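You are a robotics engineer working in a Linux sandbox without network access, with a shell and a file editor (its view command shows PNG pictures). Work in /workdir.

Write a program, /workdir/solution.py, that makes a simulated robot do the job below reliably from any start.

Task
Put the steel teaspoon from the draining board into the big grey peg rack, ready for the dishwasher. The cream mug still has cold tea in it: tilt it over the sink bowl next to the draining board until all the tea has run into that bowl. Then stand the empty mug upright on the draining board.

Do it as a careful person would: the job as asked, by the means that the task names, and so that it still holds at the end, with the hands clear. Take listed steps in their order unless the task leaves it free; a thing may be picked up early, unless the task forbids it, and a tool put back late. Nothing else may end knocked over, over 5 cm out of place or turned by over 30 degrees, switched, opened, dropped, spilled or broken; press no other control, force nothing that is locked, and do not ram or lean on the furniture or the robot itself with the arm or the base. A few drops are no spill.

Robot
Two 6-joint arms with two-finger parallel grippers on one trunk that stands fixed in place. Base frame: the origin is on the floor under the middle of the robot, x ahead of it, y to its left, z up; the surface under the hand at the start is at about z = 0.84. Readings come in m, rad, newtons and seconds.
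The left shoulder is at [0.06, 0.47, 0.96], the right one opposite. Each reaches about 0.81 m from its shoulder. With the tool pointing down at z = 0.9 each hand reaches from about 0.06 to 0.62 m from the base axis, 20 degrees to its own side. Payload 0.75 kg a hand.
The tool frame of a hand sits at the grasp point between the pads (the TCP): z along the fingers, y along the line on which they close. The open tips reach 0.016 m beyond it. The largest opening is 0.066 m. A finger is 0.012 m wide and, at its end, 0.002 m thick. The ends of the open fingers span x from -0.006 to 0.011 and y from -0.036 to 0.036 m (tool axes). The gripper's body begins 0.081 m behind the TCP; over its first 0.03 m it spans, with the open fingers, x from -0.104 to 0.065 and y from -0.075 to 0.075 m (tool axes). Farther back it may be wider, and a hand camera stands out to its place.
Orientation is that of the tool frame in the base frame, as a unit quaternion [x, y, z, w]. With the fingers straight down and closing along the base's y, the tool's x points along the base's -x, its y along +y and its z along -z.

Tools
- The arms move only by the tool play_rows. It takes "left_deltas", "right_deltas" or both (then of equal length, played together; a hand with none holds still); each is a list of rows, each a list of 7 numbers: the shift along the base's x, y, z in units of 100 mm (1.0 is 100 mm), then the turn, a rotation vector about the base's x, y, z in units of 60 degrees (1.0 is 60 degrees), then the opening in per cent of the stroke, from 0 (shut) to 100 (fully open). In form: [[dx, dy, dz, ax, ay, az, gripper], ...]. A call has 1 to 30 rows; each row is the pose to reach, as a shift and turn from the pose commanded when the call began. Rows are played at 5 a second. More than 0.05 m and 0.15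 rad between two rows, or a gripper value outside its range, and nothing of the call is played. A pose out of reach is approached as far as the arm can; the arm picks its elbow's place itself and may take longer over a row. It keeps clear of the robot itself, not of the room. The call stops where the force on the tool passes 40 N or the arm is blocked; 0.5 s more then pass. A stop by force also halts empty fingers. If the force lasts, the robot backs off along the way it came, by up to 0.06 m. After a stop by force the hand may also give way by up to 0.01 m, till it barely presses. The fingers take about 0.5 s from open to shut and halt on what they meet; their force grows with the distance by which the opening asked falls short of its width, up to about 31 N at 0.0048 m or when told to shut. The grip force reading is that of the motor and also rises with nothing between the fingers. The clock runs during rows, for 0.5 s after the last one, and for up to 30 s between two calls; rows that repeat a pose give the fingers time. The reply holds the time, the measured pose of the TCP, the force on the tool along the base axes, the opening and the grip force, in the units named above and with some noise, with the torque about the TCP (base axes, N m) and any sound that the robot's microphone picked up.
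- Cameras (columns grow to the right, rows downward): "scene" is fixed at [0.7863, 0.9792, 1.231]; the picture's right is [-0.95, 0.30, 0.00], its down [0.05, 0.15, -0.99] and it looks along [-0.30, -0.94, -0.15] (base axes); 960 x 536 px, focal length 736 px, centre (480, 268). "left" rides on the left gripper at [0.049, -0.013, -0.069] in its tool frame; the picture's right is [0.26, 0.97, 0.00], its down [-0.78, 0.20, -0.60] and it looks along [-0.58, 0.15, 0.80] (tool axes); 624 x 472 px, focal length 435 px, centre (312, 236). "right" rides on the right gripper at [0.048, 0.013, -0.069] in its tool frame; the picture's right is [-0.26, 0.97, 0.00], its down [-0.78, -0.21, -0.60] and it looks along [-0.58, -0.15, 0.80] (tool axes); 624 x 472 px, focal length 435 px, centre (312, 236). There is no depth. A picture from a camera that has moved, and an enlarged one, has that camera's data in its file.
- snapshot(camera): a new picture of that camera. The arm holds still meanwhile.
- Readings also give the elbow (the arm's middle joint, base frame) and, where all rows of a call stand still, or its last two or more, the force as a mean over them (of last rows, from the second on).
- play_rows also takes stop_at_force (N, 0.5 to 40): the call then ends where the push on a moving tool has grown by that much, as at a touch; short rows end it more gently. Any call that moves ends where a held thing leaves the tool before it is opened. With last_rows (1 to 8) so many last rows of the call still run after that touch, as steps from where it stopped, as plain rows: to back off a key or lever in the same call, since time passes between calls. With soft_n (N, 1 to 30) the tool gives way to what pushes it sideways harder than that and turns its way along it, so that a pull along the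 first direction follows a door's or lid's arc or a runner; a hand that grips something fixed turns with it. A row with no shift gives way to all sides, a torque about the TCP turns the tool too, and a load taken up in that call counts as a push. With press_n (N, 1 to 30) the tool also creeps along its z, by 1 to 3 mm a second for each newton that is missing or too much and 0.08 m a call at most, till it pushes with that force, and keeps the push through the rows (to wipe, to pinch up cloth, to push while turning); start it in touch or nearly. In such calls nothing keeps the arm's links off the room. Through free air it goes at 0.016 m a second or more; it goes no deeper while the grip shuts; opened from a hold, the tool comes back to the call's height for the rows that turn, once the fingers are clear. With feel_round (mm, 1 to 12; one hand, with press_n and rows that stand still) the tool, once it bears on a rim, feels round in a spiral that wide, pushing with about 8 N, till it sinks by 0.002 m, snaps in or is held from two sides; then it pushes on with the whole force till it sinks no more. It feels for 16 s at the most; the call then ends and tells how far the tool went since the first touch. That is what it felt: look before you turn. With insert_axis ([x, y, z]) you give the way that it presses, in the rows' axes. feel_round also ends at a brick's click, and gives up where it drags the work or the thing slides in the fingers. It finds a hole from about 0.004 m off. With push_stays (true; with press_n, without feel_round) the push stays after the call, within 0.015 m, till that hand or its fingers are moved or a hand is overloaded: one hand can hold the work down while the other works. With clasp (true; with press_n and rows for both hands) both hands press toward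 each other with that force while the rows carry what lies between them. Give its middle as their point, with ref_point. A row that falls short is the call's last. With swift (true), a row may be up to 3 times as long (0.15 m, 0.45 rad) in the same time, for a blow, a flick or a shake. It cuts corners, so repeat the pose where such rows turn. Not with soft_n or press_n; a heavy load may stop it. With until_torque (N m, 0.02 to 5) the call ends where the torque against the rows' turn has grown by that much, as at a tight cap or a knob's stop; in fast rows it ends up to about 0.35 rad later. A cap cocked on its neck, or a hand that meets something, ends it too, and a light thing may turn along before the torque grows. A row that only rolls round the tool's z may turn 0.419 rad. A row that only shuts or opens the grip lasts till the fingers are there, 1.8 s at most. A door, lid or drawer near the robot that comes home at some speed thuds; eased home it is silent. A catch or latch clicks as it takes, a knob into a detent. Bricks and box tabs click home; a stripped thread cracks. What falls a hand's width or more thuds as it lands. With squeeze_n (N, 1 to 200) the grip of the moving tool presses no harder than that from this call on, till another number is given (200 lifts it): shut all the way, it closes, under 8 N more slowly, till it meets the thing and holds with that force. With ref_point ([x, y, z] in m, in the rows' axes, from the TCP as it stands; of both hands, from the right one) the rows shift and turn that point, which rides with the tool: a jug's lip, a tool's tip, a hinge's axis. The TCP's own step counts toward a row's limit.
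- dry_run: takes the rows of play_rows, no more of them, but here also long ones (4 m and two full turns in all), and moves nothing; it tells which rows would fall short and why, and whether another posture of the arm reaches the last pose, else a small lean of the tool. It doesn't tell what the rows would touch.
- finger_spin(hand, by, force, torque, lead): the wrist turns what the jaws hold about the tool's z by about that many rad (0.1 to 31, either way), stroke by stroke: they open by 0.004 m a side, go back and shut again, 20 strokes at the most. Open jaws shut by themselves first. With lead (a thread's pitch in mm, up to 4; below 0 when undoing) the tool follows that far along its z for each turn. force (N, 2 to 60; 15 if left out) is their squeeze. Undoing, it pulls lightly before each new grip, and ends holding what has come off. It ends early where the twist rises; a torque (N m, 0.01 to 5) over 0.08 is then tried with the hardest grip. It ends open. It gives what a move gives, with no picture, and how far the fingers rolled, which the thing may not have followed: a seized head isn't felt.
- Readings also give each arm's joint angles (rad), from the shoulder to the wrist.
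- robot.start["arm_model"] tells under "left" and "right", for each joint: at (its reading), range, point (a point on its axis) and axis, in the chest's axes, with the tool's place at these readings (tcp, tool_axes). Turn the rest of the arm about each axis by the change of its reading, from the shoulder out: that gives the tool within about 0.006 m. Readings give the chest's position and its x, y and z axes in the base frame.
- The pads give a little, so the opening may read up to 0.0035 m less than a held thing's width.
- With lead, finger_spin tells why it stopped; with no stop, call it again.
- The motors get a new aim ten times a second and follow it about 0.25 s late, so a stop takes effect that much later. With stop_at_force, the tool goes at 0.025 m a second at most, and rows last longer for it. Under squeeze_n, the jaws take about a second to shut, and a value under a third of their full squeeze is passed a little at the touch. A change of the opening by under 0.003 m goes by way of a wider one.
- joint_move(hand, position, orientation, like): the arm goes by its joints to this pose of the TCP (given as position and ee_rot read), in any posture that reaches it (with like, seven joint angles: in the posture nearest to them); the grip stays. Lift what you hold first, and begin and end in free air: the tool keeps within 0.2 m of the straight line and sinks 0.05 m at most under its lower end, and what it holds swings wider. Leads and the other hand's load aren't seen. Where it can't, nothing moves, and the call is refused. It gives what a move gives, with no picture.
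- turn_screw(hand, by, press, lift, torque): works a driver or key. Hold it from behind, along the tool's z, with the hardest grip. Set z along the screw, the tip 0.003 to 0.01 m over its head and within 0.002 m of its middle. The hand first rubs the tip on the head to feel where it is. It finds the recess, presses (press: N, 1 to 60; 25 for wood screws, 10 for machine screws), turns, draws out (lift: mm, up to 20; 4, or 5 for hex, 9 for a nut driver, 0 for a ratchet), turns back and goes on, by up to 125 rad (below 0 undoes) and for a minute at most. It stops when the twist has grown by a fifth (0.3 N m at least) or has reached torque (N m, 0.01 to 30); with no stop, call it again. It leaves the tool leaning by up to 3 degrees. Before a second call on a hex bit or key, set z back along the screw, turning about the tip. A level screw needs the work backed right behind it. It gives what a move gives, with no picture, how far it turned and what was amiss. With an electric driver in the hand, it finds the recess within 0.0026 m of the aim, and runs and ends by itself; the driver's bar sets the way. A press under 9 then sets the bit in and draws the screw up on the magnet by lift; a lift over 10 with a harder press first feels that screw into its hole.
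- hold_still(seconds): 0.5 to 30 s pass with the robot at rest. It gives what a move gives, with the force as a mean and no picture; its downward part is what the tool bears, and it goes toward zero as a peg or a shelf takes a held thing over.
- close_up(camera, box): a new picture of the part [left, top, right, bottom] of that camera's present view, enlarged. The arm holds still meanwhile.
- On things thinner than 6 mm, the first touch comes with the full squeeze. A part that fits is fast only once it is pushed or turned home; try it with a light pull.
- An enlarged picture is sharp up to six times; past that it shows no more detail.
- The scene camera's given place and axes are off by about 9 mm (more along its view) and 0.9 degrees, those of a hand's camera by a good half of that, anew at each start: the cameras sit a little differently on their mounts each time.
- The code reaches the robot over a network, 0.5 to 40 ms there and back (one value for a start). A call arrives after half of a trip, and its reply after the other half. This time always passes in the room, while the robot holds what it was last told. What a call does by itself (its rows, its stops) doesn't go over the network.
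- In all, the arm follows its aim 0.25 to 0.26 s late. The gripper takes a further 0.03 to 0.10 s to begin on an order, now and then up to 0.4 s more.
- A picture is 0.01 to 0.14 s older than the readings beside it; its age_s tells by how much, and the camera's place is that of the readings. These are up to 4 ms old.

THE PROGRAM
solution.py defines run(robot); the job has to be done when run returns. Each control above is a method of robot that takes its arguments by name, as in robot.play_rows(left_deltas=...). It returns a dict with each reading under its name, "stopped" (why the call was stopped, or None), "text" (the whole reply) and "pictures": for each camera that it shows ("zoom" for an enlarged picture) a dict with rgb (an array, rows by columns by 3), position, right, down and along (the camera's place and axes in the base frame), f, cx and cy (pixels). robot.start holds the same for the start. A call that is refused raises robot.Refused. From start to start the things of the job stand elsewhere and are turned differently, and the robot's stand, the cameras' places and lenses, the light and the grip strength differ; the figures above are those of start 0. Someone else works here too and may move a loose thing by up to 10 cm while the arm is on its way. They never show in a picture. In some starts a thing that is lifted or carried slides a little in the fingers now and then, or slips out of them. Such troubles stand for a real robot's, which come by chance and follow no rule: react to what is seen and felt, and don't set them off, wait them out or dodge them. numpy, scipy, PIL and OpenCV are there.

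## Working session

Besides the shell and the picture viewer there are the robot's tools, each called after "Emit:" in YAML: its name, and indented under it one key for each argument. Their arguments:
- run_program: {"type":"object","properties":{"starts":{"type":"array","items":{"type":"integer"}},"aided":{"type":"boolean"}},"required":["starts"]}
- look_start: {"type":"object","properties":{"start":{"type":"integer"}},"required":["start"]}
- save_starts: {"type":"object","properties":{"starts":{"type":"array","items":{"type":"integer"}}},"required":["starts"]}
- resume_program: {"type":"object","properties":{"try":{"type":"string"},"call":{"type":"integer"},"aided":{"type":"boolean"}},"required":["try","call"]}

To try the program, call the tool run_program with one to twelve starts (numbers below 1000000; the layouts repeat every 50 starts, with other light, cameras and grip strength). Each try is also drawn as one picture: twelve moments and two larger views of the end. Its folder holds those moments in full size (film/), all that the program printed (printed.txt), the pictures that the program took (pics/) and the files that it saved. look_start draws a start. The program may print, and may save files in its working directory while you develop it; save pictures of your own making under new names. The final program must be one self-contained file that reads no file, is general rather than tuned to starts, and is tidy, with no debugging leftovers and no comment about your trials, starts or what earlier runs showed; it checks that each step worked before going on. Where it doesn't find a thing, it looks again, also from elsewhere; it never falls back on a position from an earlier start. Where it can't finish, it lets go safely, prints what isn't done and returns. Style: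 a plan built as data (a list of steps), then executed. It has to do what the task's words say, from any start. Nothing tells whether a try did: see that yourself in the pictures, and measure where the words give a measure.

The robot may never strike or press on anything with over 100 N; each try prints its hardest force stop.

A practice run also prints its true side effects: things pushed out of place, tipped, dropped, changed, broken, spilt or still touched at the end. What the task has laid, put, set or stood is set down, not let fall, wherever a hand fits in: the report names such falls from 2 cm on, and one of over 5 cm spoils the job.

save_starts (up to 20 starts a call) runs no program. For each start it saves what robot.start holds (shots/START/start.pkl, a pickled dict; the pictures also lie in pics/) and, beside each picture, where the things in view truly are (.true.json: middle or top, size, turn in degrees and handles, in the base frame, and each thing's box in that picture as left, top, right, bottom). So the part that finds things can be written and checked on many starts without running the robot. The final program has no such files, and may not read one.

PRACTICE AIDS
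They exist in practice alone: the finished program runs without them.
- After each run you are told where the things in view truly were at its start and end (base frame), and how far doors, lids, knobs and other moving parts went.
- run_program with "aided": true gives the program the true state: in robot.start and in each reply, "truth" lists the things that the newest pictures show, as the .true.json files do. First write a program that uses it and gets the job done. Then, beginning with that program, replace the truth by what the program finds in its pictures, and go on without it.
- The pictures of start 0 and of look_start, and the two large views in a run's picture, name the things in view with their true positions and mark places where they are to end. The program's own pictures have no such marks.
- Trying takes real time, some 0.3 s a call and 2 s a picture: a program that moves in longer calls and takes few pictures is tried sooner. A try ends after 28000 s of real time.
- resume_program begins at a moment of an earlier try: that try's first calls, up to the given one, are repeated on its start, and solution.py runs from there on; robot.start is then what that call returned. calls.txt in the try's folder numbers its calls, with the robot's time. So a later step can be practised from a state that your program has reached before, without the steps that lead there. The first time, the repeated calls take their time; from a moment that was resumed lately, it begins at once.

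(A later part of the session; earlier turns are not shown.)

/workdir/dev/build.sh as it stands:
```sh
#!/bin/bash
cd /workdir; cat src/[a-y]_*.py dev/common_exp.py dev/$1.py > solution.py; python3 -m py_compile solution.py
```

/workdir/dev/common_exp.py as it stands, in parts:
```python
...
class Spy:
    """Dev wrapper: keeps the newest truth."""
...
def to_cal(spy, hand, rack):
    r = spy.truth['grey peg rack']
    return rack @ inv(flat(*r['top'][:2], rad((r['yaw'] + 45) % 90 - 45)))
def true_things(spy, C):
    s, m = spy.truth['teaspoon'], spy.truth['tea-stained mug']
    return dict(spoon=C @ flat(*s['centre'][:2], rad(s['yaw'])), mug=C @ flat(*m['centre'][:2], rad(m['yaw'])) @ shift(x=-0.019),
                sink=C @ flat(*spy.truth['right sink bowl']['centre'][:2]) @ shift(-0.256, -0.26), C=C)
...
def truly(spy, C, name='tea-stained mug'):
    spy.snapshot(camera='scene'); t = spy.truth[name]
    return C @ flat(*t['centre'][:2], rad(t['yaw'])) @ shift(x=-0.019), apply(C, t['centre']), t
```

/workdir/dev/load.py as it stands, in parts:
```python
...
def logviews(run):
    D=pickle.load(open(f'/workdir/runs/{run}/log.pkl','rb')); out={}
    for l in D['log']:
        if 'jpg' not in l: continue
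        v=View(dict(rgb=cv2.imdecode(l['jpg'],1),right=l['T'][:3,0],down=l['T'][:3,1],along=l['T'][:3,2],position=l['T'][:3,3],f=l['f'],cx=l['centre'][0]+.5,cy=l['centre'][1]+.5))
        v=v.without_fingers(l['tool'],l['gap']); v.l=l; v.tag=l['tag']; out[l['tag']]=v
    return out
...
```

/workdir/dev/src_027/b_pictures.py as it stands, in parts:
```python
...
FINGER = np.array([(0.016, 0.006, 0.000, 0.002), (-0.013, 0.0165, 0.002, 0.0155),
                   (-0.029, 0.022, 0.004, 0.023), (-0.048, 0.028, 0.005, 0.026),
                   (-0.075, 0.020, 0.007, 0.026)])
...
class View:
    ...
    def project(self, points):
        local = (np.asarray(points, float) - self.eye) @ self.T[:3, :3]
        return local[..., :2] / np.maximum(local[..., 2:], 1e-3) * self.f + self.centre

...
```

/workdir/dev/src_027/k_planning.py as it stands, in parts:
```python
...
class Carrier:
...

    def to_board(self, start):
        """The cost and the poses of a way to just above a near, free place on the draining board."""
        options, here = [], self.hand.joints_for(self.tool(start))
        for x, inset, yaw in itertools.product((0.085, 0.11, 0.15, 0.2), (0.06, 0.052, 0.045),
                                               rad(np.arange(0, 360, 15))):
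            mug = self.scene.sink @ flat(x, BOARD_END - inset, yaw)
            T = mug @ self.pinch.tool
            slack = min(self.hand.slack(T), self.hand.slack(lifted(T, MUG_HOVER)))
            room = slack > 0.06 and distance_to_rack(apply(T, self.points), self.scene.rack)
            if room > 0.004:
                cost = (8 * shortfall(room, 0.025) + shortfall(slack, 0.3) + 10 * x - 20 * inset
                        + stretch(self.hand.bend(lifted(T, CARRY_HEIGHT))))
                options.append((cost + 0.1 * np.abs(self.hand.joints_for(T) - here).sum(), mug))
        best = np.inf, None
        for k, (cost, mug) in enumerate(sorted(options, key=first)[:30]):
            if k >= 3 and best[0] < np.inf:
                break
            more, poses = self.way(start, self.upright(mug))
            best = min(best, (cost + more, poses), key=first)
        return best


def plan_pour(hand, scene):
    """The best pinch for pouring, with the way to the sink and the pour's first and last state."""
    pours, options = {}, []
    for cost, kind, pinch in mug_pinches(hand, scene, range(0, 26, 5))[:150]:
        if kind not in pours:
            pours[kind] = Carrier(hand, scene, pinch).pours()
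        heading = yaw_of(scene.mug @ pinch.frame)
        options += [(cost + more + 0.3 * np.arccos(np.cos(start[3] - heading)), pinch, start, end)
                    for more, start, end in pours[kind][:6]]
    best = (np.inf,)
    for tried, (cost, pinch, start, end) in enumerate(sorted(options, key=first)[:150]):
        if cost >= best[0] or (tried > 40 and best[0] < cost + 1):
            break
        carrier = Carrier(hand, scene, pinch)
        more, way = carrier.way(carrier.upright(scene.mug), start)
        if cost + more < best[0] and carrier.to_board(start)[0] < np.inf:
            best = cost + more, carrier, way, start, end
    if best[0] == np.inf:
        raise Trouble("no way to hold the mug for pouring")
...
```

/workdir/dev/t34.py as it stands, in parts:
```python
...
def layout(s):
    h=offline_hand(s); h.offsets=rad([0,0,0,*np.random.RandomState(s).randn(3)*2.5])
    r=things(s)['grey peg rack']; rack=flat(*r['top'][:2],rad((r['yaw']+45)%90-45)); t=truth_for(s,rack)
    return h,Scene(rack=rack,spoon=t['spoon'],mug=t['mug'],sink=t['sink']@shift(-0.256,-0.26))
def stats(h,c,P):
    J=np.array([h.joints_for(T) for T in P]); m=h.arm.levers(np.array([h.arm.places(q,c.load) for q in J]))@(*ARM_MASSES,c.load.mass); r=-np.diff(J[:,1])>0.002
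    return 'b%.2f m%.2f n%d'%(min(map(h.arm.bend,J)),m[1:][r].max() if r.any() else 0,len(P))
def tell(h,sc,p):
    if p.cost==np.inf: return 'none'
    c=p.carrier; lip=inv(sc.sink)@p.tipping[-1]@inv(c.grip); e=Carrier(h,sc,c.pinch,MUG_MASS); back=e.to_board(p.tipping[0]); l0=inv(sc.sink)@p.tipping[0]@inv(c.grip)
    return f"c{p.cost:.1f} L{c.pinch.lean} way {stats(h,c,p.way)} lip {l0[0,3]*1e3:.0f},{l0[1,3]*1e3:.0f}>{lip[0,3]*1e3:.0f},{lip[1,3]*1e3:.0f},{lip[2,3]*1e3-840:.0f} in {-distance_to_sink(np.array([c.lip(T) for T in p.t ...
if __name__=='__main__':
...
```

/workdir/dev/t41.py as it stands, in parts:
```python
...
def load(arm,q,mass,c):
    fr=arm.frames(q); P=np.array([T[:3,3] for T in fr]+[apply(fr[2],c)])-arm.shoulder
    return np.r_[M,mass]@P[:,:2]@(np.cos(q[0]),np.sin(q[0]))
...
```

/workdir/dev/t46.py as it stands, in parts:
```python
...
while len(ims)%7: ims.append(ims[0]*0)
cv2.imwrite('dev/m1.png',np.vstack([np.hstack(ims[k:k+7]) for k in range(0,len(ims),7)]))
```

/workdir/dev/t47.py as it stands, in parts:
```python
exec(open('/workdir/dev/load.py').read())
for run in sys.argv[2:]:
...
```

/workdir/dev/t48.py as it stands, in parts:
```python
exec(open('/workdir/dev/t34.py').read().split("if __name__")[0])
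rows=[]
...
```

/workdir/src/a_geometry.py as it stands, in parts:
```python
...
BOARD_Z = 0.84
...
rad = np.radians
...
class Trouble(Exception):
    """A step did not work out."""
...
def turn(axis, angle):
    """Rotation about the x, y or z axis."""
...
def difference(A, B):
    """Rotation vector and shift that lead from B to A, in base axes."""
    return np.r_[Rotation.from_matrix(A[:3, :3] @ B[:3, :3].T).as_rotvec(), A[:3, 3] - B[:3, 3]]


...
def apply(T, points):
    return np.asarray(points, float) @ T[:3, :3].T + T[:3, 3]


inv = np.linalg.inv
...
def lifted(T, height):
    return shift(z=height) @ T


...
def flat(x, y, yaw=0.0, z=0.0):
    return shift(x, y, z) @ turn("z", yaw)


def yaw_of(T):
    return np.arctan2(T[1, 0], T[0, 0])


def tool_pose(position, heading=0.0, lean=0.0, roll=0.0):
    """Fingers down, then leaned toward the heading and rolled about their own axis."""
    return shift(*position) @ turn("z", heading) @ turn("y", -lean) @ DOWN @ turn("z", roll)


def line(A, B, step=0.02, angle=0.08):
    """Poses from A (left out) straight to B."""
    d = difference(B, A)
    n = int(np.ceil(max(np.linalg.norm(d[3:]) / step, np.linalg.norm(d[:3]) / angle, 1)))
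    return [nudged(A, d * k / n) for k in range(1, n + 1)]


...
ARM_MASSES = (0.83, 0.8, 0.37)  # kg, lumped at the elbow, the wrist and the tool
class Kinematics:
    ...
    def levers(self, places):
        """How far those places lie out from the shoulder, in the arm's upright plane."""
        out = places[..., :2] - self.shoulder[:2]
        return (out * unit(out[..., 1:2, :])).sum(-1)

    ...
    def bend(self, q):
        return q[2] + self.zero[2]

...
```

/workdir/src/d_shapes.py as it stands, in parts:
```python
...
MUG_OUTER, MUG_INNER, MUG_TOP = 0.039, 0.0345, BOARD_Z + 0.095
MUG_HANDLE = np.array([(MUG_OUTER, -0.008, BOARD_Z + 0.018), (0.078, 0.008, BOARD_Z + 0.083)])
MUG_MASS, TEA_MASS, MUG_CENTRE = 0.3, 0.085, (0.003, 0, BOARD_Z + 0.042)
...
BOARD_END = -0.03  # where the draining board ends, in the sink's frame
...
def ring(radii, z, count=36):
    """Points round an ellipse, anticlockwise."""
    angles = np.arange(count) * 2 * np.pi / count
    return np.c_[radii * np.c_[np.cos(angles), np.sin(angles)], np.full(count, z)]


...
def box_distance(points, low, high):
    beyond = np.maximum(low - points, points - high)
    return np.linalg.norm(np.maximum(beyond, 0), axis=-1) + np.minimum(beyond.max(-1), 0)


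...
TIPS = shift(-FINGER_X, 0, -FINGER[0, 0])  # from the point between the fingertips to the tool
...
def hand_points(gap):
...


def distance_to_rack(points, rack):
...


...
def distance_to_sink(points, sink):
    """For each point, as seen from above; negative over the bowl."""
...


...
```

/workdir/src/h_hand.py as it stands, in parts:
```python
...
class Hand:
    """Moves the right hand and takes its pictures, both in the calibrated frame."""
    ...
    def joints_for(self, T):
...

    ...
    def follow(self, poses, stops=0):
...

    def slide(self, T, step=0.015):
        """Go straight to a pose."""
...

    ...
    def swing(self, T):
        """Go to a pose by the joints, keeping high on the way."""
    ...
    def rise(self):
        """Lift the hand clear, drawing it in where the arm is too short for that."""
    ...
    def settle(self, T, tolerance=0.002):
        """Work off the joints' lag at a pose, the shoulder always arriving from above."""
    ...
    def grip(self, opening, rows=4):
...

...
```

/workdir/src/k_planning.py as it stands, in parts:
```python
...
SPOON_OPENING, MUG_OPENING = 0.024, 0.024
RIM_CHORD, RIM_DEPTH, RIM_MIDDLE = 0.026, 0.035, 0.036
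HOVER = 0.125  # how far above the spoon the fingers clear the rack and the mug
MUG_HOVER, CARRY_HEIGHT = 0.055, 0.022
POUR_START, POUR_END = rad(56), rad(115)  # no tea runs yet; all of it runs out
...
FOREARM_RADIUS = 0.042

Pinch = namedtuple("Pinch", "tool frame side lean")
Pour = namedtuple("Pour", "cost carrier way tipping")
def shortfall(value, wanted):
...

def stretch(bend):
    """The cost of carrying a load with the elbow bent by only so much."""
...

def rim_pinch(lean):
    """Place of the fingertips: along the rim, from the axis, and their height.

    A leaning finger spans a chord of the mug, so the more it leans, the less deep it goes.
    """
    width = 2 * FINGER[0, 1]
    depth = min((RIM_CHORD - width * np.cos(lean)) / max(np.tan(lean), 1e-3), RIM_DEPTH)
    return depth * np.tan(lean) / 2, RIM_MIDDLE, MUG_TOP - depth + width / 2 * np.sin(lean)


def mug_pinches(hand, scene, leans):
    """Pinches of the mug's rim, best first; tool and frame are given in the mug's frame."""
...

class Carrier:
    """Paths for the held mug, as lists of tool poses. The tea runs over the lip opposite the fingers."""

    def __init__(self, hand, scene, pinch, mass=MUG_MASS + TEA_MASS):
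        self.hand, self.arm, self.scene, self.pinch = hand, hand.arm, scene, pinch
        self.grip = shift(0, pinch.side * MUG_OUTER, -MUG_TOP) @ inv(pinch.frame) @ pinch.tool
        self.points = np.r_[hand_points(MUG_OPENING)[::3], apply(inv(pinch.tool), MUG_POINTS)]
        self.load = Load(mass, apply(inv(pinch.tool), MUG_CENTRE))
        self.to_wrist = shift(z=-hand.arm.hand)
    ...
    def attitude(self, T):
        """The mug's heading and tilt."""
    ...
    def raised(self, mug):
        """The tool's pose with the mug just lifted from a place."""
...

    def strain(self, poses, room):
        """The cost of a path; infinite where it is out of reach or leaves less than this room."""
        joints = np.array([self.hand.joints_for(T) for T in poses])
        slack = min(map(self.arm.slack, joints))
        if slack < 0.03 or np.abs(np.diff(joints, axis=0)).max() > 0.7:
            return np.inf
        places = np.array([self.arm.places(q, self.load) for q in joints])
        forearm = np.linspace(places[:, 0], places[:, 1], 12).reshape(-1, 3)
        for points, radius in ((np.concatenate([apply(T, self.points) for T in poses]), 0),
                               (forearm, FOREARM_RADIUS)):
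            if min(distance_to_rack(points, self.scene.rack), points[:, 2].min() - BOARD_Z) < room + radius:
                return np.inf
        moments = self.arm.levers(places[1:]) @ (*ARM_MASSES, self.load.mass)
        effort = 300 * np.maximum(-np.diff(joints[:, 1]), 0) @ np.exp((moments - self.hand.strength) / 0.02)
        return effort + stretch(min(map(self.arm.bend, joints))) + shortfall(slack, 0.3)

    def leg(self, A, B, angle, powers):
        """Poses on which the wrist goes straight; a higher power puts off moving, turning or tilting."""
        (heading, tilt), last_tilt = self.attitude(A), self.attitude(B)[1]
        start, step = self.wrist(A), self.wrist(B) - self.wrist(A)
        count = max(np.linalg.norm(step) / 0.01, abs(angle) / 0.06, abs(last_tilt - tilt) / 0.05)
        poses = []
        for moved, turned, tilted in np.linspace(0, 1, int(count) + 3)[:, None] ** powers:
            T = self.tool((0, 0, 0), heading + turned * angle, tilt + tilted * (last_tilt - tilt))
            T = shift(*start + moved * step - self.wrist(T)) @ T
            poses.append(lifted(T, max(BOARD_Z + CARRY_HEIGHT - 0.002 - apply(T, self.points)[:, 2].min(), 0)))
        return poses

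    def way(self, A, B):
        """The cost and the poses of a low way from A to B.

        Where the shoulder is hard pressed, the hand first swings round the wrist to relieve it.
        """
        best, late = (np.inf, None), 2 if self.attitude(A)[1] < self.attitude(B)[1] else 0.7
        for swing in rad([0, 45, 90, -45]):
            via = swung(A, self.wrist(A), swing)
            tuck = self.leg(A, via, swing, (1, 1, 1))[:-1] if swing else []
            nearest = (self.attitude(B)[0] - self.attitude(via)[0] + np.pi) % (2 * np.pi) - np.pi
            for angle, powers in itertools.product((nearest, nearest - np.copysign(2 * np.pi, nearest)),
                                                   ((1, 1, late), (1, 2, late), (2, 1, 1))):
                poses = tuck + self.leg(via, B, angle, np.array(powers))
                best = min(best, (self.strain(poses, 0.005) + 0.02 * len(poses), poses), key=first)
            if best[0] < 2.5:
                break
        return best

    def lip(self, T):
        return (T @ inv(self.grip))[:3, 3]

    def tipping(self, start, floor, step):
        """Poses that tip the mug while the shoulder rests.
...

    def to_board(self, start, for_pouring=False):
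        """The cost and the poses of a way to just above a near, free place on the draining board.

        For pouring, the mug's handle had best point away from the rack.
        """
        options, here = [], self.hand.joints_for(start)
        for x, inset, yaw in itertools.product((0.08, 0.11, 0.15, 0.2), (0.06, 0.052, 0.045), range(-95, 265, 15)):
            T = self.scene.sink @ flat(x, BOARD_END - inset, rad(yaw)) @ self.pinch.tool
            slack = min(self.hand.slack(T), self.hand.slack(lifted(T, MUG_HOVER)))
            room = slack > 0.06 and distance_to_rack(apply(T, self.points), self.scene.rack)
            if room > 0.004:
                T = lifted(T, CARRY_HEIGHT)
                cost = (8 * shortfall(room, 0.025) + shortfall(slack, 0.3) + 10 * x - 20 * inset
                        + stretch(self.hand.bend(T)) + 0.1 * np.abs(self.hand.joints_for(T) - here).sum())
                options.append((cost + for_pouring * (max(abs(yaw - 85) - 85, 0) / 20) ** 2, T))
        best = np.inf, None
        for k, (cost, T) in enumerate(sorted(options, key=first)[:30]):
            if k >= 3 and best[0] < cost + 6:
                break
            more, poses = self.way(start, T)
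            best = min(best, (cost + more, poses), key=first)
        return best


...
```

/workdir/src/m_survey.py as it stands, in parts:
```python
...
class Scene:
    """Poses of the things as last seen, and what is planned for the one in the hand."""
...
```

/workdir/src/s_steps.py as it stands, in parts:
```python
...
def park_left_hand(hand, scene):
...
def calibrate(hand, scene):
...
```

Emit:
run_program:
  starts: [39,5,33,12,55,89]
  aided: true

```text
start 39: the program ran to its end; ended at 207 s after 164 calls; force stops 0; side effects: none; picture: runs/040_start39/film.png
truly, at the start (base frame, m): teaspoon middle [0.34, -0.09, 0.846], turned -90.0 degrees; grey peg rack top [0.554, -0.416, 0.852], turned -90.0 degrees; tea-stained mug middle [0.445, -0.08, 0.887], turned -6.0 degrees; right sink bowl middle [0.554, 0.239, 0.69], turned -90.0 degrees; draining board top [0.54, -0.35, 0.84], turned -90.0 degrees; grey peg rack middle [0.554, -0.416, 0.891], turned -90.0 degrees
truly, at the end (base frame, m): teaspoon middle [0.34, -0.09, 0.846], turned -90.0 degrees; grey peg rack top [0.554, -0.416, 0.852], turned -90.0 degrees; tea-stained mug middle [0.434, -0.074, 0.887], turned 0.0 degrees; right sink bowl middle [0.554, 0.239, 0.69], turned -90.0 degrees; draining board top [0.54, -0.35, 0.84], turned -90.0 degrees; grey peg rack middle [0.554, -0.416, 0.891], turned -90.0 degrees

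L0 f 22.7 up: 2,-1,28 t2 g5.0 z25; 
L0 f 22.8 up: 2,1,1 t3 g5.0 z53; 
L0 f 22.9 5: 1,0,4 t1 g3.7 z53;

start 5: the program ran to its end; ended at 217 s after 178 calls; force stops 0; side effects: none; picture: runs/040_start5/film.png
truly, at the start (base frame, m): teaspoon middle [0.32, -0.109, 0.847], turned -90.0 degrees; grey peg rack top [0.534, -0.433, 0.852], turned -90.0 degrees; tea-stained mug middle [0.417, -0.083, 0.887], turned 18.0 degrees; right sink bowl middle [0.554, 0.239, 0.69], turned -90.0 degrees; draining board top [0.54, -0.35, 0.84], turned -90.0 degrees; grey peg rack middle [0.534, -0.433, 0.891], turned -90.0 degrees
truly, at the end (base frame, m): teaspoon middle [0.32, -0.109, 0.847], turned -90.0 degrees; tea-stained mug middle [0.421, -0.076, 0.887], turned 16.0 degrees; right sink bowl middle [0.554, 0.239, 0.69], turned -90.0 degrees; draining board top [0.54, -0.35, 0.84], turned -90.0 degrees; grey peg rack middle [0.534, -0.433, 0.891], turned -90.0 degrees

L0 f 33.2 
L0 f 32.5 
L0 f 32.4

start 33: the program ran to its end; ended at 206 s after 161 calls; force stops 0; side effects: none; picture: runs/040_start33/film.png
truly, at the start (base frame, m): teaspoon middle [0.32, -0.099, 0.847], turned -90.0 degrees; grey peg rack top [0.534, -0.425, 0.852], turned -90.0 degrees; tea-stained mug middle [0.47, -0.099, 0.887], turned -25.0 degrees; right sink bowl middle [0.554, 0.239, 0.69], turned -90.0 degrees; draining board top [0.54, -0.35, 0.84], turned -90.0 degrees; grey peg rack middle [0.534, -0.425, 0.891], turned -90.0 degrees
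truly, at the end (base frame, m): teaspoon middle [0.32, -0.099, 0.847], turned -90.0 degrees; grey peg rack top [0.534, -0.425, 0.852], turned -90.0 degrees; tea-stained mug middle [0.461, -0.099, 0.887], turned -40.0 degrees; right sink bowl middle [0.554, 0.239, 0.69], turned -90.0 degrees; draining board top [0.54, -0.35, 0.84], turned -90.0 degrees; grey peg rack middle [0.534, -0.425, 0.891], turned -90.0 degrees

L0 f 33.2 up: 4,0,30 t2 g5.0 z24; 5: 2,0,3 t2 g4.5 z24; 
L0 f 33.2 up: 1,-2,26 t1 g3.9 z32; 
L0 f 33.2 0: 0,0,3 t3 g3.7 z54;

start 12: the program ran to its end; ended at 214 s after 174 calls; force stops 0; side effects: none; picture: runs/040_start12/film.png
truly, at the start (base frame, m): teaspoon middle [0.336, -0.124, 0.846], turned 12.0 degrees; grey peg rack top [0.581, -0.466, 0.852], turned -90.0 degrees; tea-stained mug middle [0.469, -0.127, 0.887], turned -81.0 degrees; right sink bowl middle [0.554, 0.189, 0.69], turned -90.0 degrees; draining board top [0.54, -0.4, 0.84], turned -90.0 degrees; grey peg rack middle [0.581, -0.466, 0.891], turned -90.0 degrees
truly, at the end (base frame, m): teaspoon middle [0.336, -0.124, 0.846], turned 12.0 degrees; grey peg rack top [0.581, -0.466, 0.852], turned -90.0 degrees; tea-stained mug middle [0.472, -0.124, 0.887], turned -82.0 degrees; right sink bowl middle [0.554, 0.189, 0.69], turned -90.0 degrees; grey peg rack middle [0.581, -0.466, 0.891], turned -90.0 degrees

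L0 f 23.0 
L0 f 22.9 
L0 f 23.2

start 55: the program ran to its end; ended at 206 s after 160 calls; force stops 0; side effects: none; picture: runs/040_start55/film.png
truly, at the start (base frame, m): teaspoon middle [0.32, -0.109, 0.847], turned -90.0 degrees; grey peg rack top [0.534, -0.433, 0.852], turned -90.0 degrees; tea-stained mug middle [0.417, -0.083, 0.887], turned 18.0 degrees; right sink bowl middle [0.554, 0.239, 0.69], turned -90.0 degrees; draining board top [0.54, -0.35, 0.84], turned -90.0 degrees; grey peg rack middle [0.534, -0.433, 0.891], turned -90.0 degrees
truly, at the end (base frame, m): teaspoon middle [0.32, -0.109, 0.847], turned -90.0 degrees; tea-stained mug middle [0.417, -0.084, 0.887], turned 19.0 degrees; right sink bowl middle [0.554, 0.239, 0.69], turned -90.0 degrees; grey peg rack middle [0.534, -0.433, 0.891], turned -90.0 degrees

L0 f 21.8 
L0 f 21.9 
L0 f 22.4

start 89: the program ran to its end; ended at 178 s after 141 calls; force stops 0; side effects: none; picture: runs/040_start89/film.png
truly, at the start (base frame, m): teaspoon middle [0.34, -0.09, 0.846], turned -90.0 degrees; grey peg rack top [0.554, -0.416, 0.852], turned -90.0 degrees; tea-stained mug middle [0.445, -0.08, 0.887], turned -6.0 degrees; right sink bowl middle [0.554, 0.239, 0.69], turned -90.0 degrees; draining board top [0.54, -0.35, 0.84], turned -90.0 degrees; grey peg rack middle [0.554, -0.416, 0.891], turned -90.0 degrees
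truly, at the end (base frame, m): teaspoon middle [0.34, -0.09, 0.846], turned -90.0 degrees; tea-stained mug middle [0.433, -0.081, 0.887], turned -4.0 degrees; right sink bowl middle [0.554, 0.239, 0.69], turned -90.0 degrees; draining board top [0.54, -0.35, 0.84], turned -90.0 degrees; grey peg rack middle [0.554, -0.416, 0.891], turned -90.0 degrees

L0 f 23.6 
L0 f 24.2 
L0 f 24.2 stopped in row 8 (right hand): the held thing left the tool; end: -21,-8,70 t0 g0.0 z0;
```

```bash
cd /workdir; cat > dev/t49.py <<'E'
exec(open('/workdir/dev/load.py').read())
ims=[]
for run,keys in (('040_start33',range(0,6)),('040_start39',(0,1)),('040_start12',(0,)),('039_start13',(4,5,7))):
    V=list(logviews(run).values())
    for k in keys:
        v=V[k]; im=v.rgb[...,::-1].copy(); M=v.l['tool']@v.l['held']
        for r in (MUG_INNER,MUG_OUTER):
            for u in v.project(apply(M,ring(r,MUG_TOP,90))): cv2.circle(im,tuple(np.clip(u,-999,999).astype(int).tolist()),2,(0,0,255),-1)
        cv2.putText(im,run[4:]+' '+v.tag,(5,30),0,1.0,(0,255,255),2); ims.append(cv2.resize(im,(390,295),interpolation=cv2.INTER_AREA))
cv2.imwrite('dev/m1.png',np.vstack([np.hstack(ims[k:k+4]) for k in range(0,len(ims),4)]))
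E
python3 dev/t49.py
```

```text
(no output)
```

View /workdir/dev/m1.png

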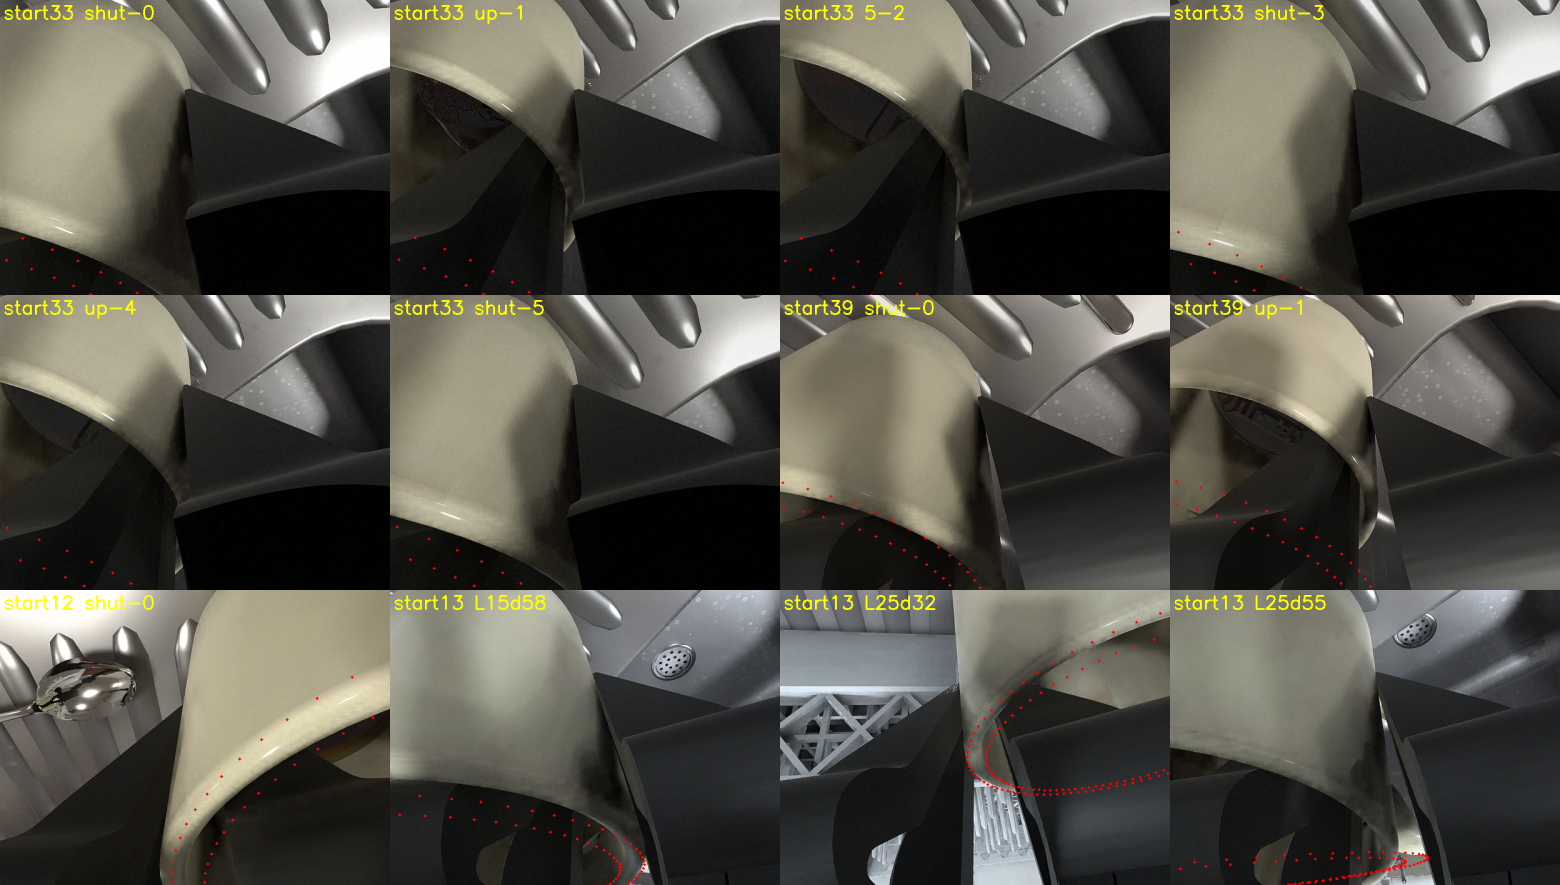

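```bash
cd /workdir; cat > dev/e14.py <<'E'
def run(robot):
    spy = Spy(robot); hand = Hand(spy); scene = Scene(); M = 'tea-stained mug'
    park_left_hand(hand, scene); calibrate(hand, scene); C = to_cal(spy, hand, scene.rack)
    scene.sink = true_things(spy, C)['sink']
    def say(tag, reset=False):
        m, c, t = truly(spy, C); p = apply(inv(hand.tool), c) * 1000
        if reset: say.ref = p
        print(f"{tag}:", ','.join(f'{x:.0f}' for x in p - say.ref).replace('-0', '0'), f"t{t['tilt']} g{hand.gap * 1000:.1f} z{t['foot_top_z'][0]*1e3-840:.0f} e{','.join(f'{x:.0f}' for x in difference(hand.tool, hand.target)[3:]*1e3)} F{np.linalg.norm(hand.reply['right_contact_force']):.0f};", end=' ')
    try:
        scene.mug = truly(spy, C)[0]
        opts = mug_pinches(hand, scene, range(10, 61, 5)); pin = opts[0][2]; T = scene.mug @ pin.tool; print(f"L{pin.lean}", end=' ')
        m = inv(scene.sink) @ scene.mug; a = np.r_[m[:2, 3], yaw_of(m)]; b = np.array([0.14, -0.075, a[2]])
        hand.swing(lifted(T, MUG_HOVER)); hand.grip(MUG_OPENING, 2); hand.settle(lifted(T, 0.045)); hand.slide(T, 0.005); hand.settle(T)
        hand.grip(0, 6); say('shut', True)
        for h, (p, q) in ((0.002, (a, b)), (0.002, (b, a)), (0.007, (a, b))):
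            print()
            P = [lifted(scene.sink @ flat(*x) @ pin.tool, h) for x in np.linspace(p, q, 17)[1:]]
            for k in range(0, 16, 4): hand.follow(P[k:k + 4]); say(k)
    except Trouble as e: print(str(e)[:80], end=' '); say('end')
    hand.grip(MUG_OPENING, 5); hand.rise()
E
dev/build.sh e14
```

```text
(no output)
```

Emit:
run_program:
  starts: [35,4,29]
  aided: true

```text
start 35: the program ran to its end; ended at 80 s after 58 calls; force stops 0; side effects: none; picture: runs/041_start35/film.png
truly, at the start (base frame, m): teaspoon middle [0.433, -0.031, 0.846], turned -121.0 degrees; grey peg rack top [0.678, -0.366, 0.852], turned -90.0 degrees; tea-stained mug middle [0.619, -0.026, 0.887], turned -48.0 degrees; right sink bowl middle [0.654, 0.289, 0.69], turned -90.0 degrees; draining board top [0.64, -0.3, 0.84], turned -90.0 degrees
truly, at the end (base frame, m): teaspoon middle [0.433, -0.031, 0.846], turned -121.0 degrees; tea-stained mug middle [0.548, -0.057, 0.887], turned -48.0 degrees; right sink bowl middle [0.654, 0.289, 0.69], turned -90.0 degrees; grey peg rack middle [0.678, -0.366, 0.891], turned -90.0 degrees
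L50 shut: 0,0,0 t2 g6.7 z-1 e-0,-2,1 F15; 
0: 2,2,2 t0 g6.5 z-1 e1,-2,-1 F29; 4: 1,2,1 t1 g6.5 z-1 e1,-1,-1 F26; 8: 1,2,2 t1 g6.5 z-1 e1,-1,-0 F24; 12: 1,2,2 t1 g6.5 z-1 e0,-1,0 F23; 
0: 1,2,2 t1 g6.5 z-2 e-4,1,1 F21; 4: 1,2,2 t1 g6.5 z-1 e-5,3,0 F23; 8: 1,2,2 t1 g6.5 z-1 e-4,3,0 F25; 12: 1,2,1 t1 g6.5 z-1 e-3,2,-0 F28; 
0: 1,2,2 t1 g6.5 z-1 e0,-1,-5 F29; 4: 1,2,2 t1 g6.5 z-1 e0,-2,-5 F26; 8: 1,1,2 t1 g6.5 z-1 e0,-1,-5 F25; 12: 1,1,2 t1 g6.5 z-1 e1,-1,-5 F23;

start 4: the program ran to its end; ended at 71 s after 53 calls; force stops 0; side effects: none; picture: runs/041_start4/film.png
truly, at the start (base frame, m): teaspoon middle [0.412, -0.026, 0.846], turned -55.0 degrees; grey peg rack top [0.67, -0.366, 0.852], turned -90.0 degrees; tea-stained mug middle [0.639, -0.038, 0.887], turned 172.0 degrees; right sink bowl middle [0.654, 0.289, 0.69], turned -90.0 degrees; draining board top [0.64, -0.3, 0.84], turned -90.0 degrees
truly, at the end (base frame, m): teaspoon middle [0.412, -0.026, 0.846], turned -55.0 degrees; tea-stained mug middle [0.522, -0.042, 0.887], turned 174.0 degrees; right sink bowl middle [0.654, 0.289, 0.69], turned -90.0 degrees; draining board top [0.64, -0.3, 0.84], turned -90.0 degrees; grey peg rack middle [0.67, -0.366, 0.891], turned -90.0 degrees
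L55 shut: 0,0,0 t1 g7.2 z-1 e1,1,-0 F6; 
0: 0,1,1 t0 g7.2 z0 e3,-1,-2 F31; 4: 0,0,1 t0 g7.0 z0 e3,0,-2 F28; 8: 0,1,1 t0 g7.0 z0 e3,0,-1 F25; 12: 1,2,1 t0 g7.0 z0 e4,1,-1 F23; 
0: 1,1,1 t1 g7.0 z-1 e-2,5,-0 F22; 4: 0,2,2 t2 g7.0 z-1 e-2,5,-0 F24; 8: 0,1,2 t1 g7.0 z-1 e-3,5,-0 F27; 12: 0,1,1 t1 g7.0 z-1 e-3,5,-0 F32; 
0: 0,1,1 t0 g7.0 z0 e3,-1,-6 F30; 4: 0,1,2 t0 g7.0 z0 e2,1,-6 F28; 8: 0,2,2 t1 g7.0 z0 e3,1,-5 F27; 12: 0,2,2 t1 g7.0 z-1 e4,-0,-5 F23;

start 29: the program ran to its end; ended at 71 s after 53 calls; force stops 0; side effects: none; picture: runs/041_start29/film.png
truly, at the start (base frame, m): teaspoon middle [0.416, -0.04, 0.846], turned -90.0 degrees; grey peg rack top [0.63, -0.366, 0.852], turned -90.0 degrees; tea-stained mug middle [0.576, -0.02, 0.887], turned -171.0 degrees; right sink bowl middle [0.604, 0.289, 0.69], turned -90.0 degrees; draining board top [0.59, -0.3, 0.84], turned -90.0 degrees
truly, at the end (base frame, m): teaspoon middle [0.416, -0.04, 0.846], turned -90.0 degrees; tea-stained mug middle [0.478, -0.048, 0.887], turned -174.0 degrees; right sink bowl middle [0.604, 0.289, 0.69], turned -90.0 degrees; draining board top [0.59, -0.3, 0.84], turned -90.0 degrees; grey peg rack middle [0.63, -0.366, 0.891], turned -90.0 degrees; green-backed sponge middle [0.938, 0.015, 1.025]
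L45 shut: 0,0,0 t0 g6.7 z0 e1,-1,1 F8; 
0: 0,1,1 t0 g6.5 z-1 e4,-3,-1 F29; 4: 0,1,1 t1 g6.5 z-1 e4,-2,-1 F25; 8: 0,0,1 t1 g6.5 z-1 e4,-2,-0 F23; 12: 0,0,1 t1 g6.5 z-1 e5,-2,0 F21; 
0: -1,0,2 t1 g6.5 z-1 e-2,2,0 F20; 4: 0,0,1 t2 g6.5 z-1 e0,4,-0 F24; 8: -1,0,2 t1 g6.5 z-1 e-1,3,-0 F26; 12: -1,0,2 t2 g6.3 z-2 e-1,3,-0 F29; 
0: -1,0,2 t2 g6.3 z-2 e2,-4,-5 F29; 4: 0,1,2 t2 g6.3 z-2 e2,-3,-4 F26; 8: -1,1,3 t2 g6.3 z-2 e3,-1,-4 F24; 12: -1,0,4 t3 g6.3 z-3 e3,-2,-3 F22;
```

```bash
cd /workdir; cp -r src dev/src_035; python3 - <<'E'
p='src/k_planning.py'; s=open(p).read()
s=s.replace('''RIM_CHORD, RIM_DEPTH, RIM_MIDDLE = 0.026, 0.035, 0.036
''','''RIM_CHORD, RIM_MIDDLE = 0.028, 0.036
CARRY_DEPTH, GLIDE_DEPTH = 0.06, 0.03  # how far the fingers go into the mug
''').replace("MUG_HOVER, CARRY_HEIGHT = 0.055, 0.022","CARRY_HEIGHT = 0.022").replace('"tool frame side lean")','"tool frame side lean depth hover")')
a=s.index('def rim_pinch'); b=s.index('class Carrier')
s=s[:a]+'''def rim_pinch(lean, heading, side, roll, deepest):
    """A pinch of the mug's rim, with its poses in the mug's frame.

    A leaning finger spans a chord of the mug, so the more it leans, the less deep it goes.
    """
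    width, frame = 2 * FINGER[0, 1], turn("z", heading)
    depth = min((RIM_CHORD - width * np.cos(lean)) / max(np.tan(lean), 1e-3), deepest)
    tips = depth * np.tan(lean) / 2, side * RIM_MIDDLE, MUG_TOP - depth + width / 2 * np.sin(lean)
    tool = frame @ tool_pose(tips, 0, lean, roll) @ TIPS
    return Pinch(tool, frame, side, lean, depth, lifted(tool, depth + 0.02))


def mug_pinches(hand, scene, leans, deepest):
    """The pinches that the hand can get to, best first, each with its cost and its kind."""
    options = []
    for lean, heading, side, roll in itertools.product(leans, range(0, 360, 10), (-1, 1), (0, np.pi)):
        pinch = rim_pinch(rad(lean), rad(heading), side, roll, deepest)
        T = scene.mug @ pinch.tool
        slack = min(hand.slack(T), hand.slack(scene.mug @ pinch.hover))
        if slack < 0.04:
            continue
        points = apply(T, hand_points(MUG_OPENING))
        room = min(distance_to_rack(points, scene.rack),
                   box_distance(apply(inv(scene.mug), points), *MUG_HANDLE).min())
        if room > 0.004:
            cost = 6 * shortfall(room, 0.014) + (lean / 25) ** 2 + shortfall(slack, 0.3) + stretch(hand.bend(T))
            options.append((cost, (lean, side, roll), pinch))
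    return sorted(options, key=first)


def standing_places(hand, scene, pinch, points):
    """Near, free places for the mug on the draining board, each with its cost."""
    for x, inset, yaw in itertools.product((0.07, 0.09, 0.12, 0.16), (0.06, 0.052, 0.045), range(-95, 265, 15)):
        place = scene.sink @ flat(x, BOARD_END - inset, rad(yaw))
        T = place @ pinch.tool
        slack = min(hand.slack(T), hand.slack(place @ pinch.hover))
        room = slack > 0.06 and distance_to_rack(apply(T, points), scene.rack)
        if room > 0.004:
            yield 8 * shortfall(room, 0.025) + shortfall(slack, 0.3) + 10 * x - 20 * inset + stretch(hand.bend(T)), place


'''+s[b:]
a=s.index('    def strain(self'); b=s.index('    def leg(self')
s=s[:a]+'''    def strain(self, poses, room):
        """The cost of a path; infinite where it is out of reach or leaves less than this room."""
        joints = np.array([self.hand.joints_for(T) for T in poses])
        slack = min(map(self.arm.slack, joints))
        if slack < 0.03 or np.abs(np.diff(joints, axis=0)).max() > 0.7:
            return np.inf
        places = np.array([self.arm.places(q, self.load) for q in joints])
        forearm = np.linspace(places[:, 0], places[:, 1], 12).reshape(-1, 3)
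        for points, radius in ((np.concatenate([apply(T, self.points) for T in poses]), 0),
                               (forearm, FOREARM_RADIUS)):
            if distance_to_rack(points, self.scene.rack) < room + radius:
                return np.inf
            if self.load.mass and points[:, 2].min() - BOARD_Z < room + radius:
                return np.inf
        moments = self.arm.levers(places[1:]) @ (*ARM_MASSES, self.load.mass)
        effort = 300 * np.maximum(-np.diff(joints[:, 1]), 0) @ np.exp((moments - self.hand.strength) / 0.02)
        return effort + stretch(min(map(self.arm.bend, joints))) + shortfall(slack, 0.3)

'''+s[b:]
a=s.index('    def way(self'); b=s.index('    def lip(self')
s=s[:a]+'''    def way(self, A, B):
        """The cost and the poses of a low way from A to B."""
        late = 2 if self.attitude(A)[1] < self.attitude(B)[1] else 0.7
        angle = wrapped(self.attitude(B)[0] - self.attitude(A)[0])
        ways = [self.leg(A, B, angle, np.array(powers)) for powers in ((1, 1, late), (1, 2, late), (2, 1, 1), (1, 1, 1))]
        return min(((self.strain(poses, 0.005) + 0.04 * len(poses), poses) for poses in ways), key=first)

'''+s[b:]
a=s.index('    def to_board(self')
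s=s[:a]+'''    def to_board(self, start):
        """The cost and the poses of a way to just above a place on the draining board."""
        options, here = [], self.hand.joints_for(start)
        for cost, place in standing_places(self.hand, self.scene, self.pinch, self.points):
            T = lifted(place @ self.pinch.tool, CARRY_HEIGHT)
            options.append((cost + 0.3 * np.abs(self.hand.joints_for(T) - here).sum(), T))
        best = np.inf, None
        for tried, (cost, T) in enumerate(sorted(options, key=first)[:60]):
            if tried >= 6 and best[0] < cost + 4:
                break
            more, poses = self.way(start, T)
            best = min(best, (cost + more, poses), key=first)
        return best


def plan_pour(hand, scene):
    """The best pinch for pouring, with the way to the sink and the poses that tip the mug."""
    pours, options = {}, []
    for cost, kind, pinch in mug_pinches(hand, scene, range(0, 26, 5), CARRY_DEPTH)[:150]:
        if kind not in pours:
            pours[kind] = Carrier(hand, scene, pinch).pours()
        here, cost = hand.joints_for(scene.mug @ pinch.tool), cost + (CARRY_DEPTH - pinch.depth) / 0.005
        options += [(cost + more + 0.3 * np.abs(hand.joints_for(start) - here).sum(), pinch, start, floor)
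                    for more, start, floor in pours[kind][:10]]
    best = Pour(np.inf, None, None, None)
    for tried, (cost, pinch, start, floor) in enumerate(sorted(options, key=first)[:80]):
        if cost >= best.cost or (tried > 20 and best.cost < cost + 2.5):
            break
        carrier = Carrier(hand, scene, pinch)
        more, way = carrier.way(carrier.raised(scene.mug), start)
        if cost + more < best.cost:
            more += max(Carrier(hand, scene, pinch, MUG_MASS).to_board(start)[0] - 2, 0)
            best = min(best, Pour(cost + more, carrier, way, carrier.tipping(start, floor, rad(2.5))), key=first)
    return best


def plan_glide(hand, scene):
    """The best pinch and path for sliding the mug to the board's near end, its handle away from the rack."""
    best = np.inf, None, None
    for tried, (cost, _, pinch) in enumerate(mug_pinches(hand, scene, range(10, 61, 5), GLIDE_DEPTH)[:60]):
        if tried > 12 and best[0] < cost + 4:
            break
        carrier, options = Carrier(hand, scene, pinch, 0), []
        for more, place in standing_places(hand, scene, pinch, carrier.points):
            askew = abs(wrapped(yaw_of(inv(scene.sink) @ place) - np.pi / 2))
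            angle = abs(wrapped(yaw_of(place) - yaw_of(scene.mug)))
            options.append((cost + more + 10 * (inv(scene.sink) @ place)[0, 3] + askew ** 2 + 0.2 * angle, place))
        for total, place in sorted(options, key=first)[:12]:
            if total < best[0]:
                poses = [lifted(mug @ pinch.tool, 0.002) for mug in line(scene.mug, place, 0.008, 0.08)]
                best = min(best, (total + carrier.strain(poses + poses[-1:], 0.003), pinch, poses), key=first)
    if best[0] == np.inf:
        raise Trouble("the mug is out of reach")
    return best[1:]
'''
open(p,'w').write(s)
p='src/a_geometry.py'; s=open(p).read()
s=s.replace('''def tool_pose(''','''def wrapped(angle):
    return (angle + np.pi) % (2 * np.pi) - np.pi


def tool_pose(''')
open(p,'w').write(s)
p='dev/t34.py'; s=open(p).read()
a=s.index("    return f\"c{p.cost")
s=s[:a]+'''    d=np.degrees; m=inv(sc.sink)@sc.mug; e_=inv(sc.sink)@back[1][-1]@inv(c.pinch.tool)
    return f"c{p.cost:.1f} L{d(c.pinch.lean):.0f} s{c.pinch.side} h{d(c.attitude(p.way[0])[0]):.0f}>{d(c.attitude(p.way[-1])[0]):.0f} way {stats(h,c,p.way)} lip {l0[0,3]*1e3:.0f},{l0[1,3]*1e3:.0f}>{lip[0,3]*1e3:.0f},{lip[1,3]*1e3:.0f},{lip[2,3]*1e3-840:.0f} in {-distance_to_sink(np.array([c.lip(T) for T in p.tipping[4:]]),sc.sink).max()*1e3:.0f} back c{back[0]:.1f} {stats(h,e,back[1])} {e_[0,3]*1e3:.0f},{e_[1,3]*1e3:.0f}"
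if __name__=='__main__':
  for s in map(int,sys.argv[1:]):
    h,sc=layout(s); t0=time.time(); p=plan_pour(h,sc); print(s,tell(h,sc,p),'%.0fs'%(time.time()-t0),flush=True)
    for bear in (7,10):
        if p.cost<bear: break
        t0=time.time(); pin,w=plan_glide(h,sc); sc.mug=lifted(w[-1],-0.002)@inv(pin.tool); m=inv(sc.sink)@sc.mug; p=plan_pour(h,sc)
        print(f'    glide L{np.degrees(pin.lean):.0f} {m[0,3]*1e3:.0f},{m[1,3]*1e3:.0f},{np.degrees(yaw_of(m)):.0f} ->',tell(h,sc,p),f'{time.time()-t0:.0f}s',flush=True)
'''
open(p,'w').write(s)
E
(timeout 500 python3 dev/t34.py 3 4 35 13 > /tmp/a.txt 2>&1 &  timeout 500 python3 dev/t34.py 16 30 0 5 9 > /tmp/b.txt 2>&1; wait); cat /tmp/a.txt /tmp/b.txt
```

```text
3 none 0s
    glide L45 70,-82,130 -> c17.4 L25 s1 h80>15 way b0.69 m0.00 n22 lip 55,55>78,88,166 in 58 back c7.5 b0.67 m1.14 n22 70,-82 31s
    glide L10 70,-82,100 -> c17.0 L25 s1 h70>15 way b0.69 m0.00 n22 lip 55,55>78,88,166 in 58 back c7.4 b0.67 m1.14 n22 70,-82 44s
4 none 0s
    glide L55 70,-82,115 -> c17.3 L25 s1 h65>15 way b0.70 m0.00 n22 lip 55,55>78,88,166 in 58 back c7.6 b0.67 m1.14 n22 70,-82 37s
    glide L10 70,-82,100 -> c17.2 L25 s1 h50>15 way b0.70 m0.00 n22 lip 55,55>78,88,166 in 58 back c7.6 b0.67 m1.14 n22 70,-82 43s
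35 none 0s
    glide L50 70,-75,-20 -> c15.7 L25 s1 h40>15 way b0.67 m0.00 n22 lip 55,55>78,88,166 in 58 back c6.1 b0.64 m1.14 n22 70,-82 25s
    glide L15 70,-75,25 -> c16.0 L25 s1 h25>15 way b0.69 m0.00 n22 lip 55,55>78,88,166 in 58 back c6.6 b0.66 m1.14 n22 70,-82 42s
13 c2.0 L0 s-1 h-100>-165 way b0.87 m0.00 n22 lip 90,90>98,101,123 in 95 back c1.3 b0.88 m1.04 n22 70,-82 9s
16 none 0s
    glide L40 70,-75,10 -> c14.6 L25 s1 h30>15 way b0.70 m0.00 n22 lip 55,55>78,88,166 in 58 back c5.2 b0.67 m1.13 n22 70,-82 27s
    glide L15 70,-75,55 -> c14.7 L25 s1 h45>15 way b0.70 m0.00 n22 lip 55,55>78,88,166 in 58 back c5.3 b0.67 m1.13 n22 70,-82 39s
30 c33.6 L25 s-1 h-13>75 way b0.48 m1.15 n28 lip 90,55>100,70,166 in 60 back c10.9 b0.54 m1.13 n39 70,-75 4s
    glide L30 70,-75,40 -> c12.0 L15 s1 h40>15 way b0.68 m0.00 n22 lip 55,55>79,94,161 in 59 back c7.7 b0.65 m1.14 n22 70,-75 53s
    glide L10 70,-75,85 -> c12.1 L15 s1 h55>15 way b0.68 m0.00 n22 lip 55,55>79,94,161 in 59 back c7.8 b0.65 m1.14 n22 70,-75 48s
0 c8.9 L25 s1 h45>30 way b0.67 m0.00 n22 lip 90,90>102,107,166 in 94 back c2.1 b0.78 m1.09 n22 70,-82 5s
    glide L25 70,-82,85 -> c3.1 L15 s1 h55>15 way b0.78 m0.00 n22 lip 55,90>66,108,121 in 62 back c2.4 b0.78 m1.10 n22 70,-82 11s
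5 c1.8 L5 s1 h18>0 way b0.78 m0.00 n22 lip 90,90>108,119,123 in 99 back c2.1 b0.78 m1.10 n22 70,-90 5s
9 c7.0 L15 s-1 h10>90 way b0.66 m1.10 n26 lip 90,55>97,65,121 in 61 back c3.2 b0.79 m1.08 n49 70,-75 19s
    glide L15 70,-82,100 -> c3.0 L15 s1 h60>15 way b0.79 m0.00 n22 lip 55,90>66,107,121 in 62 back c2.2 b0.79 m1.09 n22 70,-82 10s
```

```bash
cd /workdir; cat > dev/t50.py <<'E'
exec(open('/workdir/dev/t34.py').read().split("if __name__")[0])
for s in map(int,sys.argv[1:]):
  h,sc=layout(s); print(s)
  for lean in (5,10,15,20,25):
    for side in (-1,1):
        c=Carrier(h,sc,rim_pinch(rad(lean),0,side,0,0.06)); c2=Carrier(h,sc,rim_pinch(rad(lean),0,side,np.pi,0.06))
        P=sorted([(o[0],k,o[1],o[2]) for k in (c,c2) for o in k.pours()[:2]],key=first)[:2]; out=''
        for cost,k,st,fl in P:
            tp=k.tipping(st,fl,0.1); l=apply(inv(sc.sink),k.lip(st)); out+=f" | c{cost:.1f} roll{int(k is c2)} h{np.degrees(k.attitude(st)[0]):.0f} lip{l[0]*1e3:.0f},{l[1]*1e3:.0f} fl{fl*1e3-840:.0f} {stats(h,k,tp)}"
        print(' L',lean,'d%.0f'%(c.pinch.depth*1e3),side,out)
E
python3 dev/t50.py 3
```

```text
3
 L 5 d60 -1  | c17.9 roll1 h165 lip45,45 fl165 b0.23 m0.00 n12 | c18.1 roll1 h165 lip45,45 fl190 b0.23 m0.00 n12
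 L 5 d60 1  | c9.9 roll0 h-15 lip45,45 fl190 b0.47 m0.00 n12 | c13.4 roll0 h0 lip45,45 fl165 b0.34 m0.00 n12
 L 10 d60 -1  | c12.4 roll1 h150 lip45,45 fl190 b0.38 m0.00 n12 | c13.5 roll0 h120 lip55,55 fl190 b0.31 m0.00 n12
 L 10 d60 1  | c9.0 roll0 h0 lip45,45 fl165 b0.48 m0.00 n12 | c9.2 roll0 h0 lip45,45 fl190 b0.48 m0.00 n12
 L 15 d60 -1  | c11.1 roll0 h105 lip55,55 fl85 b0.36 m0.00 n12 | c11.2 roll0 h105 lip55,55 fl125 b0.36 m0.00 n12
 L 15 d60 1  | c9.8 roll0 h-0 lip55,55 fl125 b0.38 m0.00 n12 | c10.0 roll0 h-0 lip55,55 fl165 b0.38 m0.00 n12
 L 20 d46 -1  | c5.8 roll0 h105 lip55,55 fl125 b0.59 m0.00 n12 | c6.0 roll0 h105 lip55,55 fl165 b0.59 m0.00 n12
 L 20 d46 1  | c6.0 roll0 h15 lip55,55 fl165 b0.54 m0.00 n12 | c6.2 roll0 h15 lip55,55 fl190 b0.54 m0.00 n12
 L 25 d37 -1  | c4.7 roll0 h90 lip55,55 fl125 b0.67 m0.00 n12 | c4.9 roll0 h90 lip55,55 fl165 b0.67 m0.00 n12
 L 25 d37 1  | c3.9 roll0 h15 lip55,55 fl165 b0.69 m0.00 n12 | c4.1 roll0 h15 lip55,55 fl190 b0.69 m0.00 n12
```

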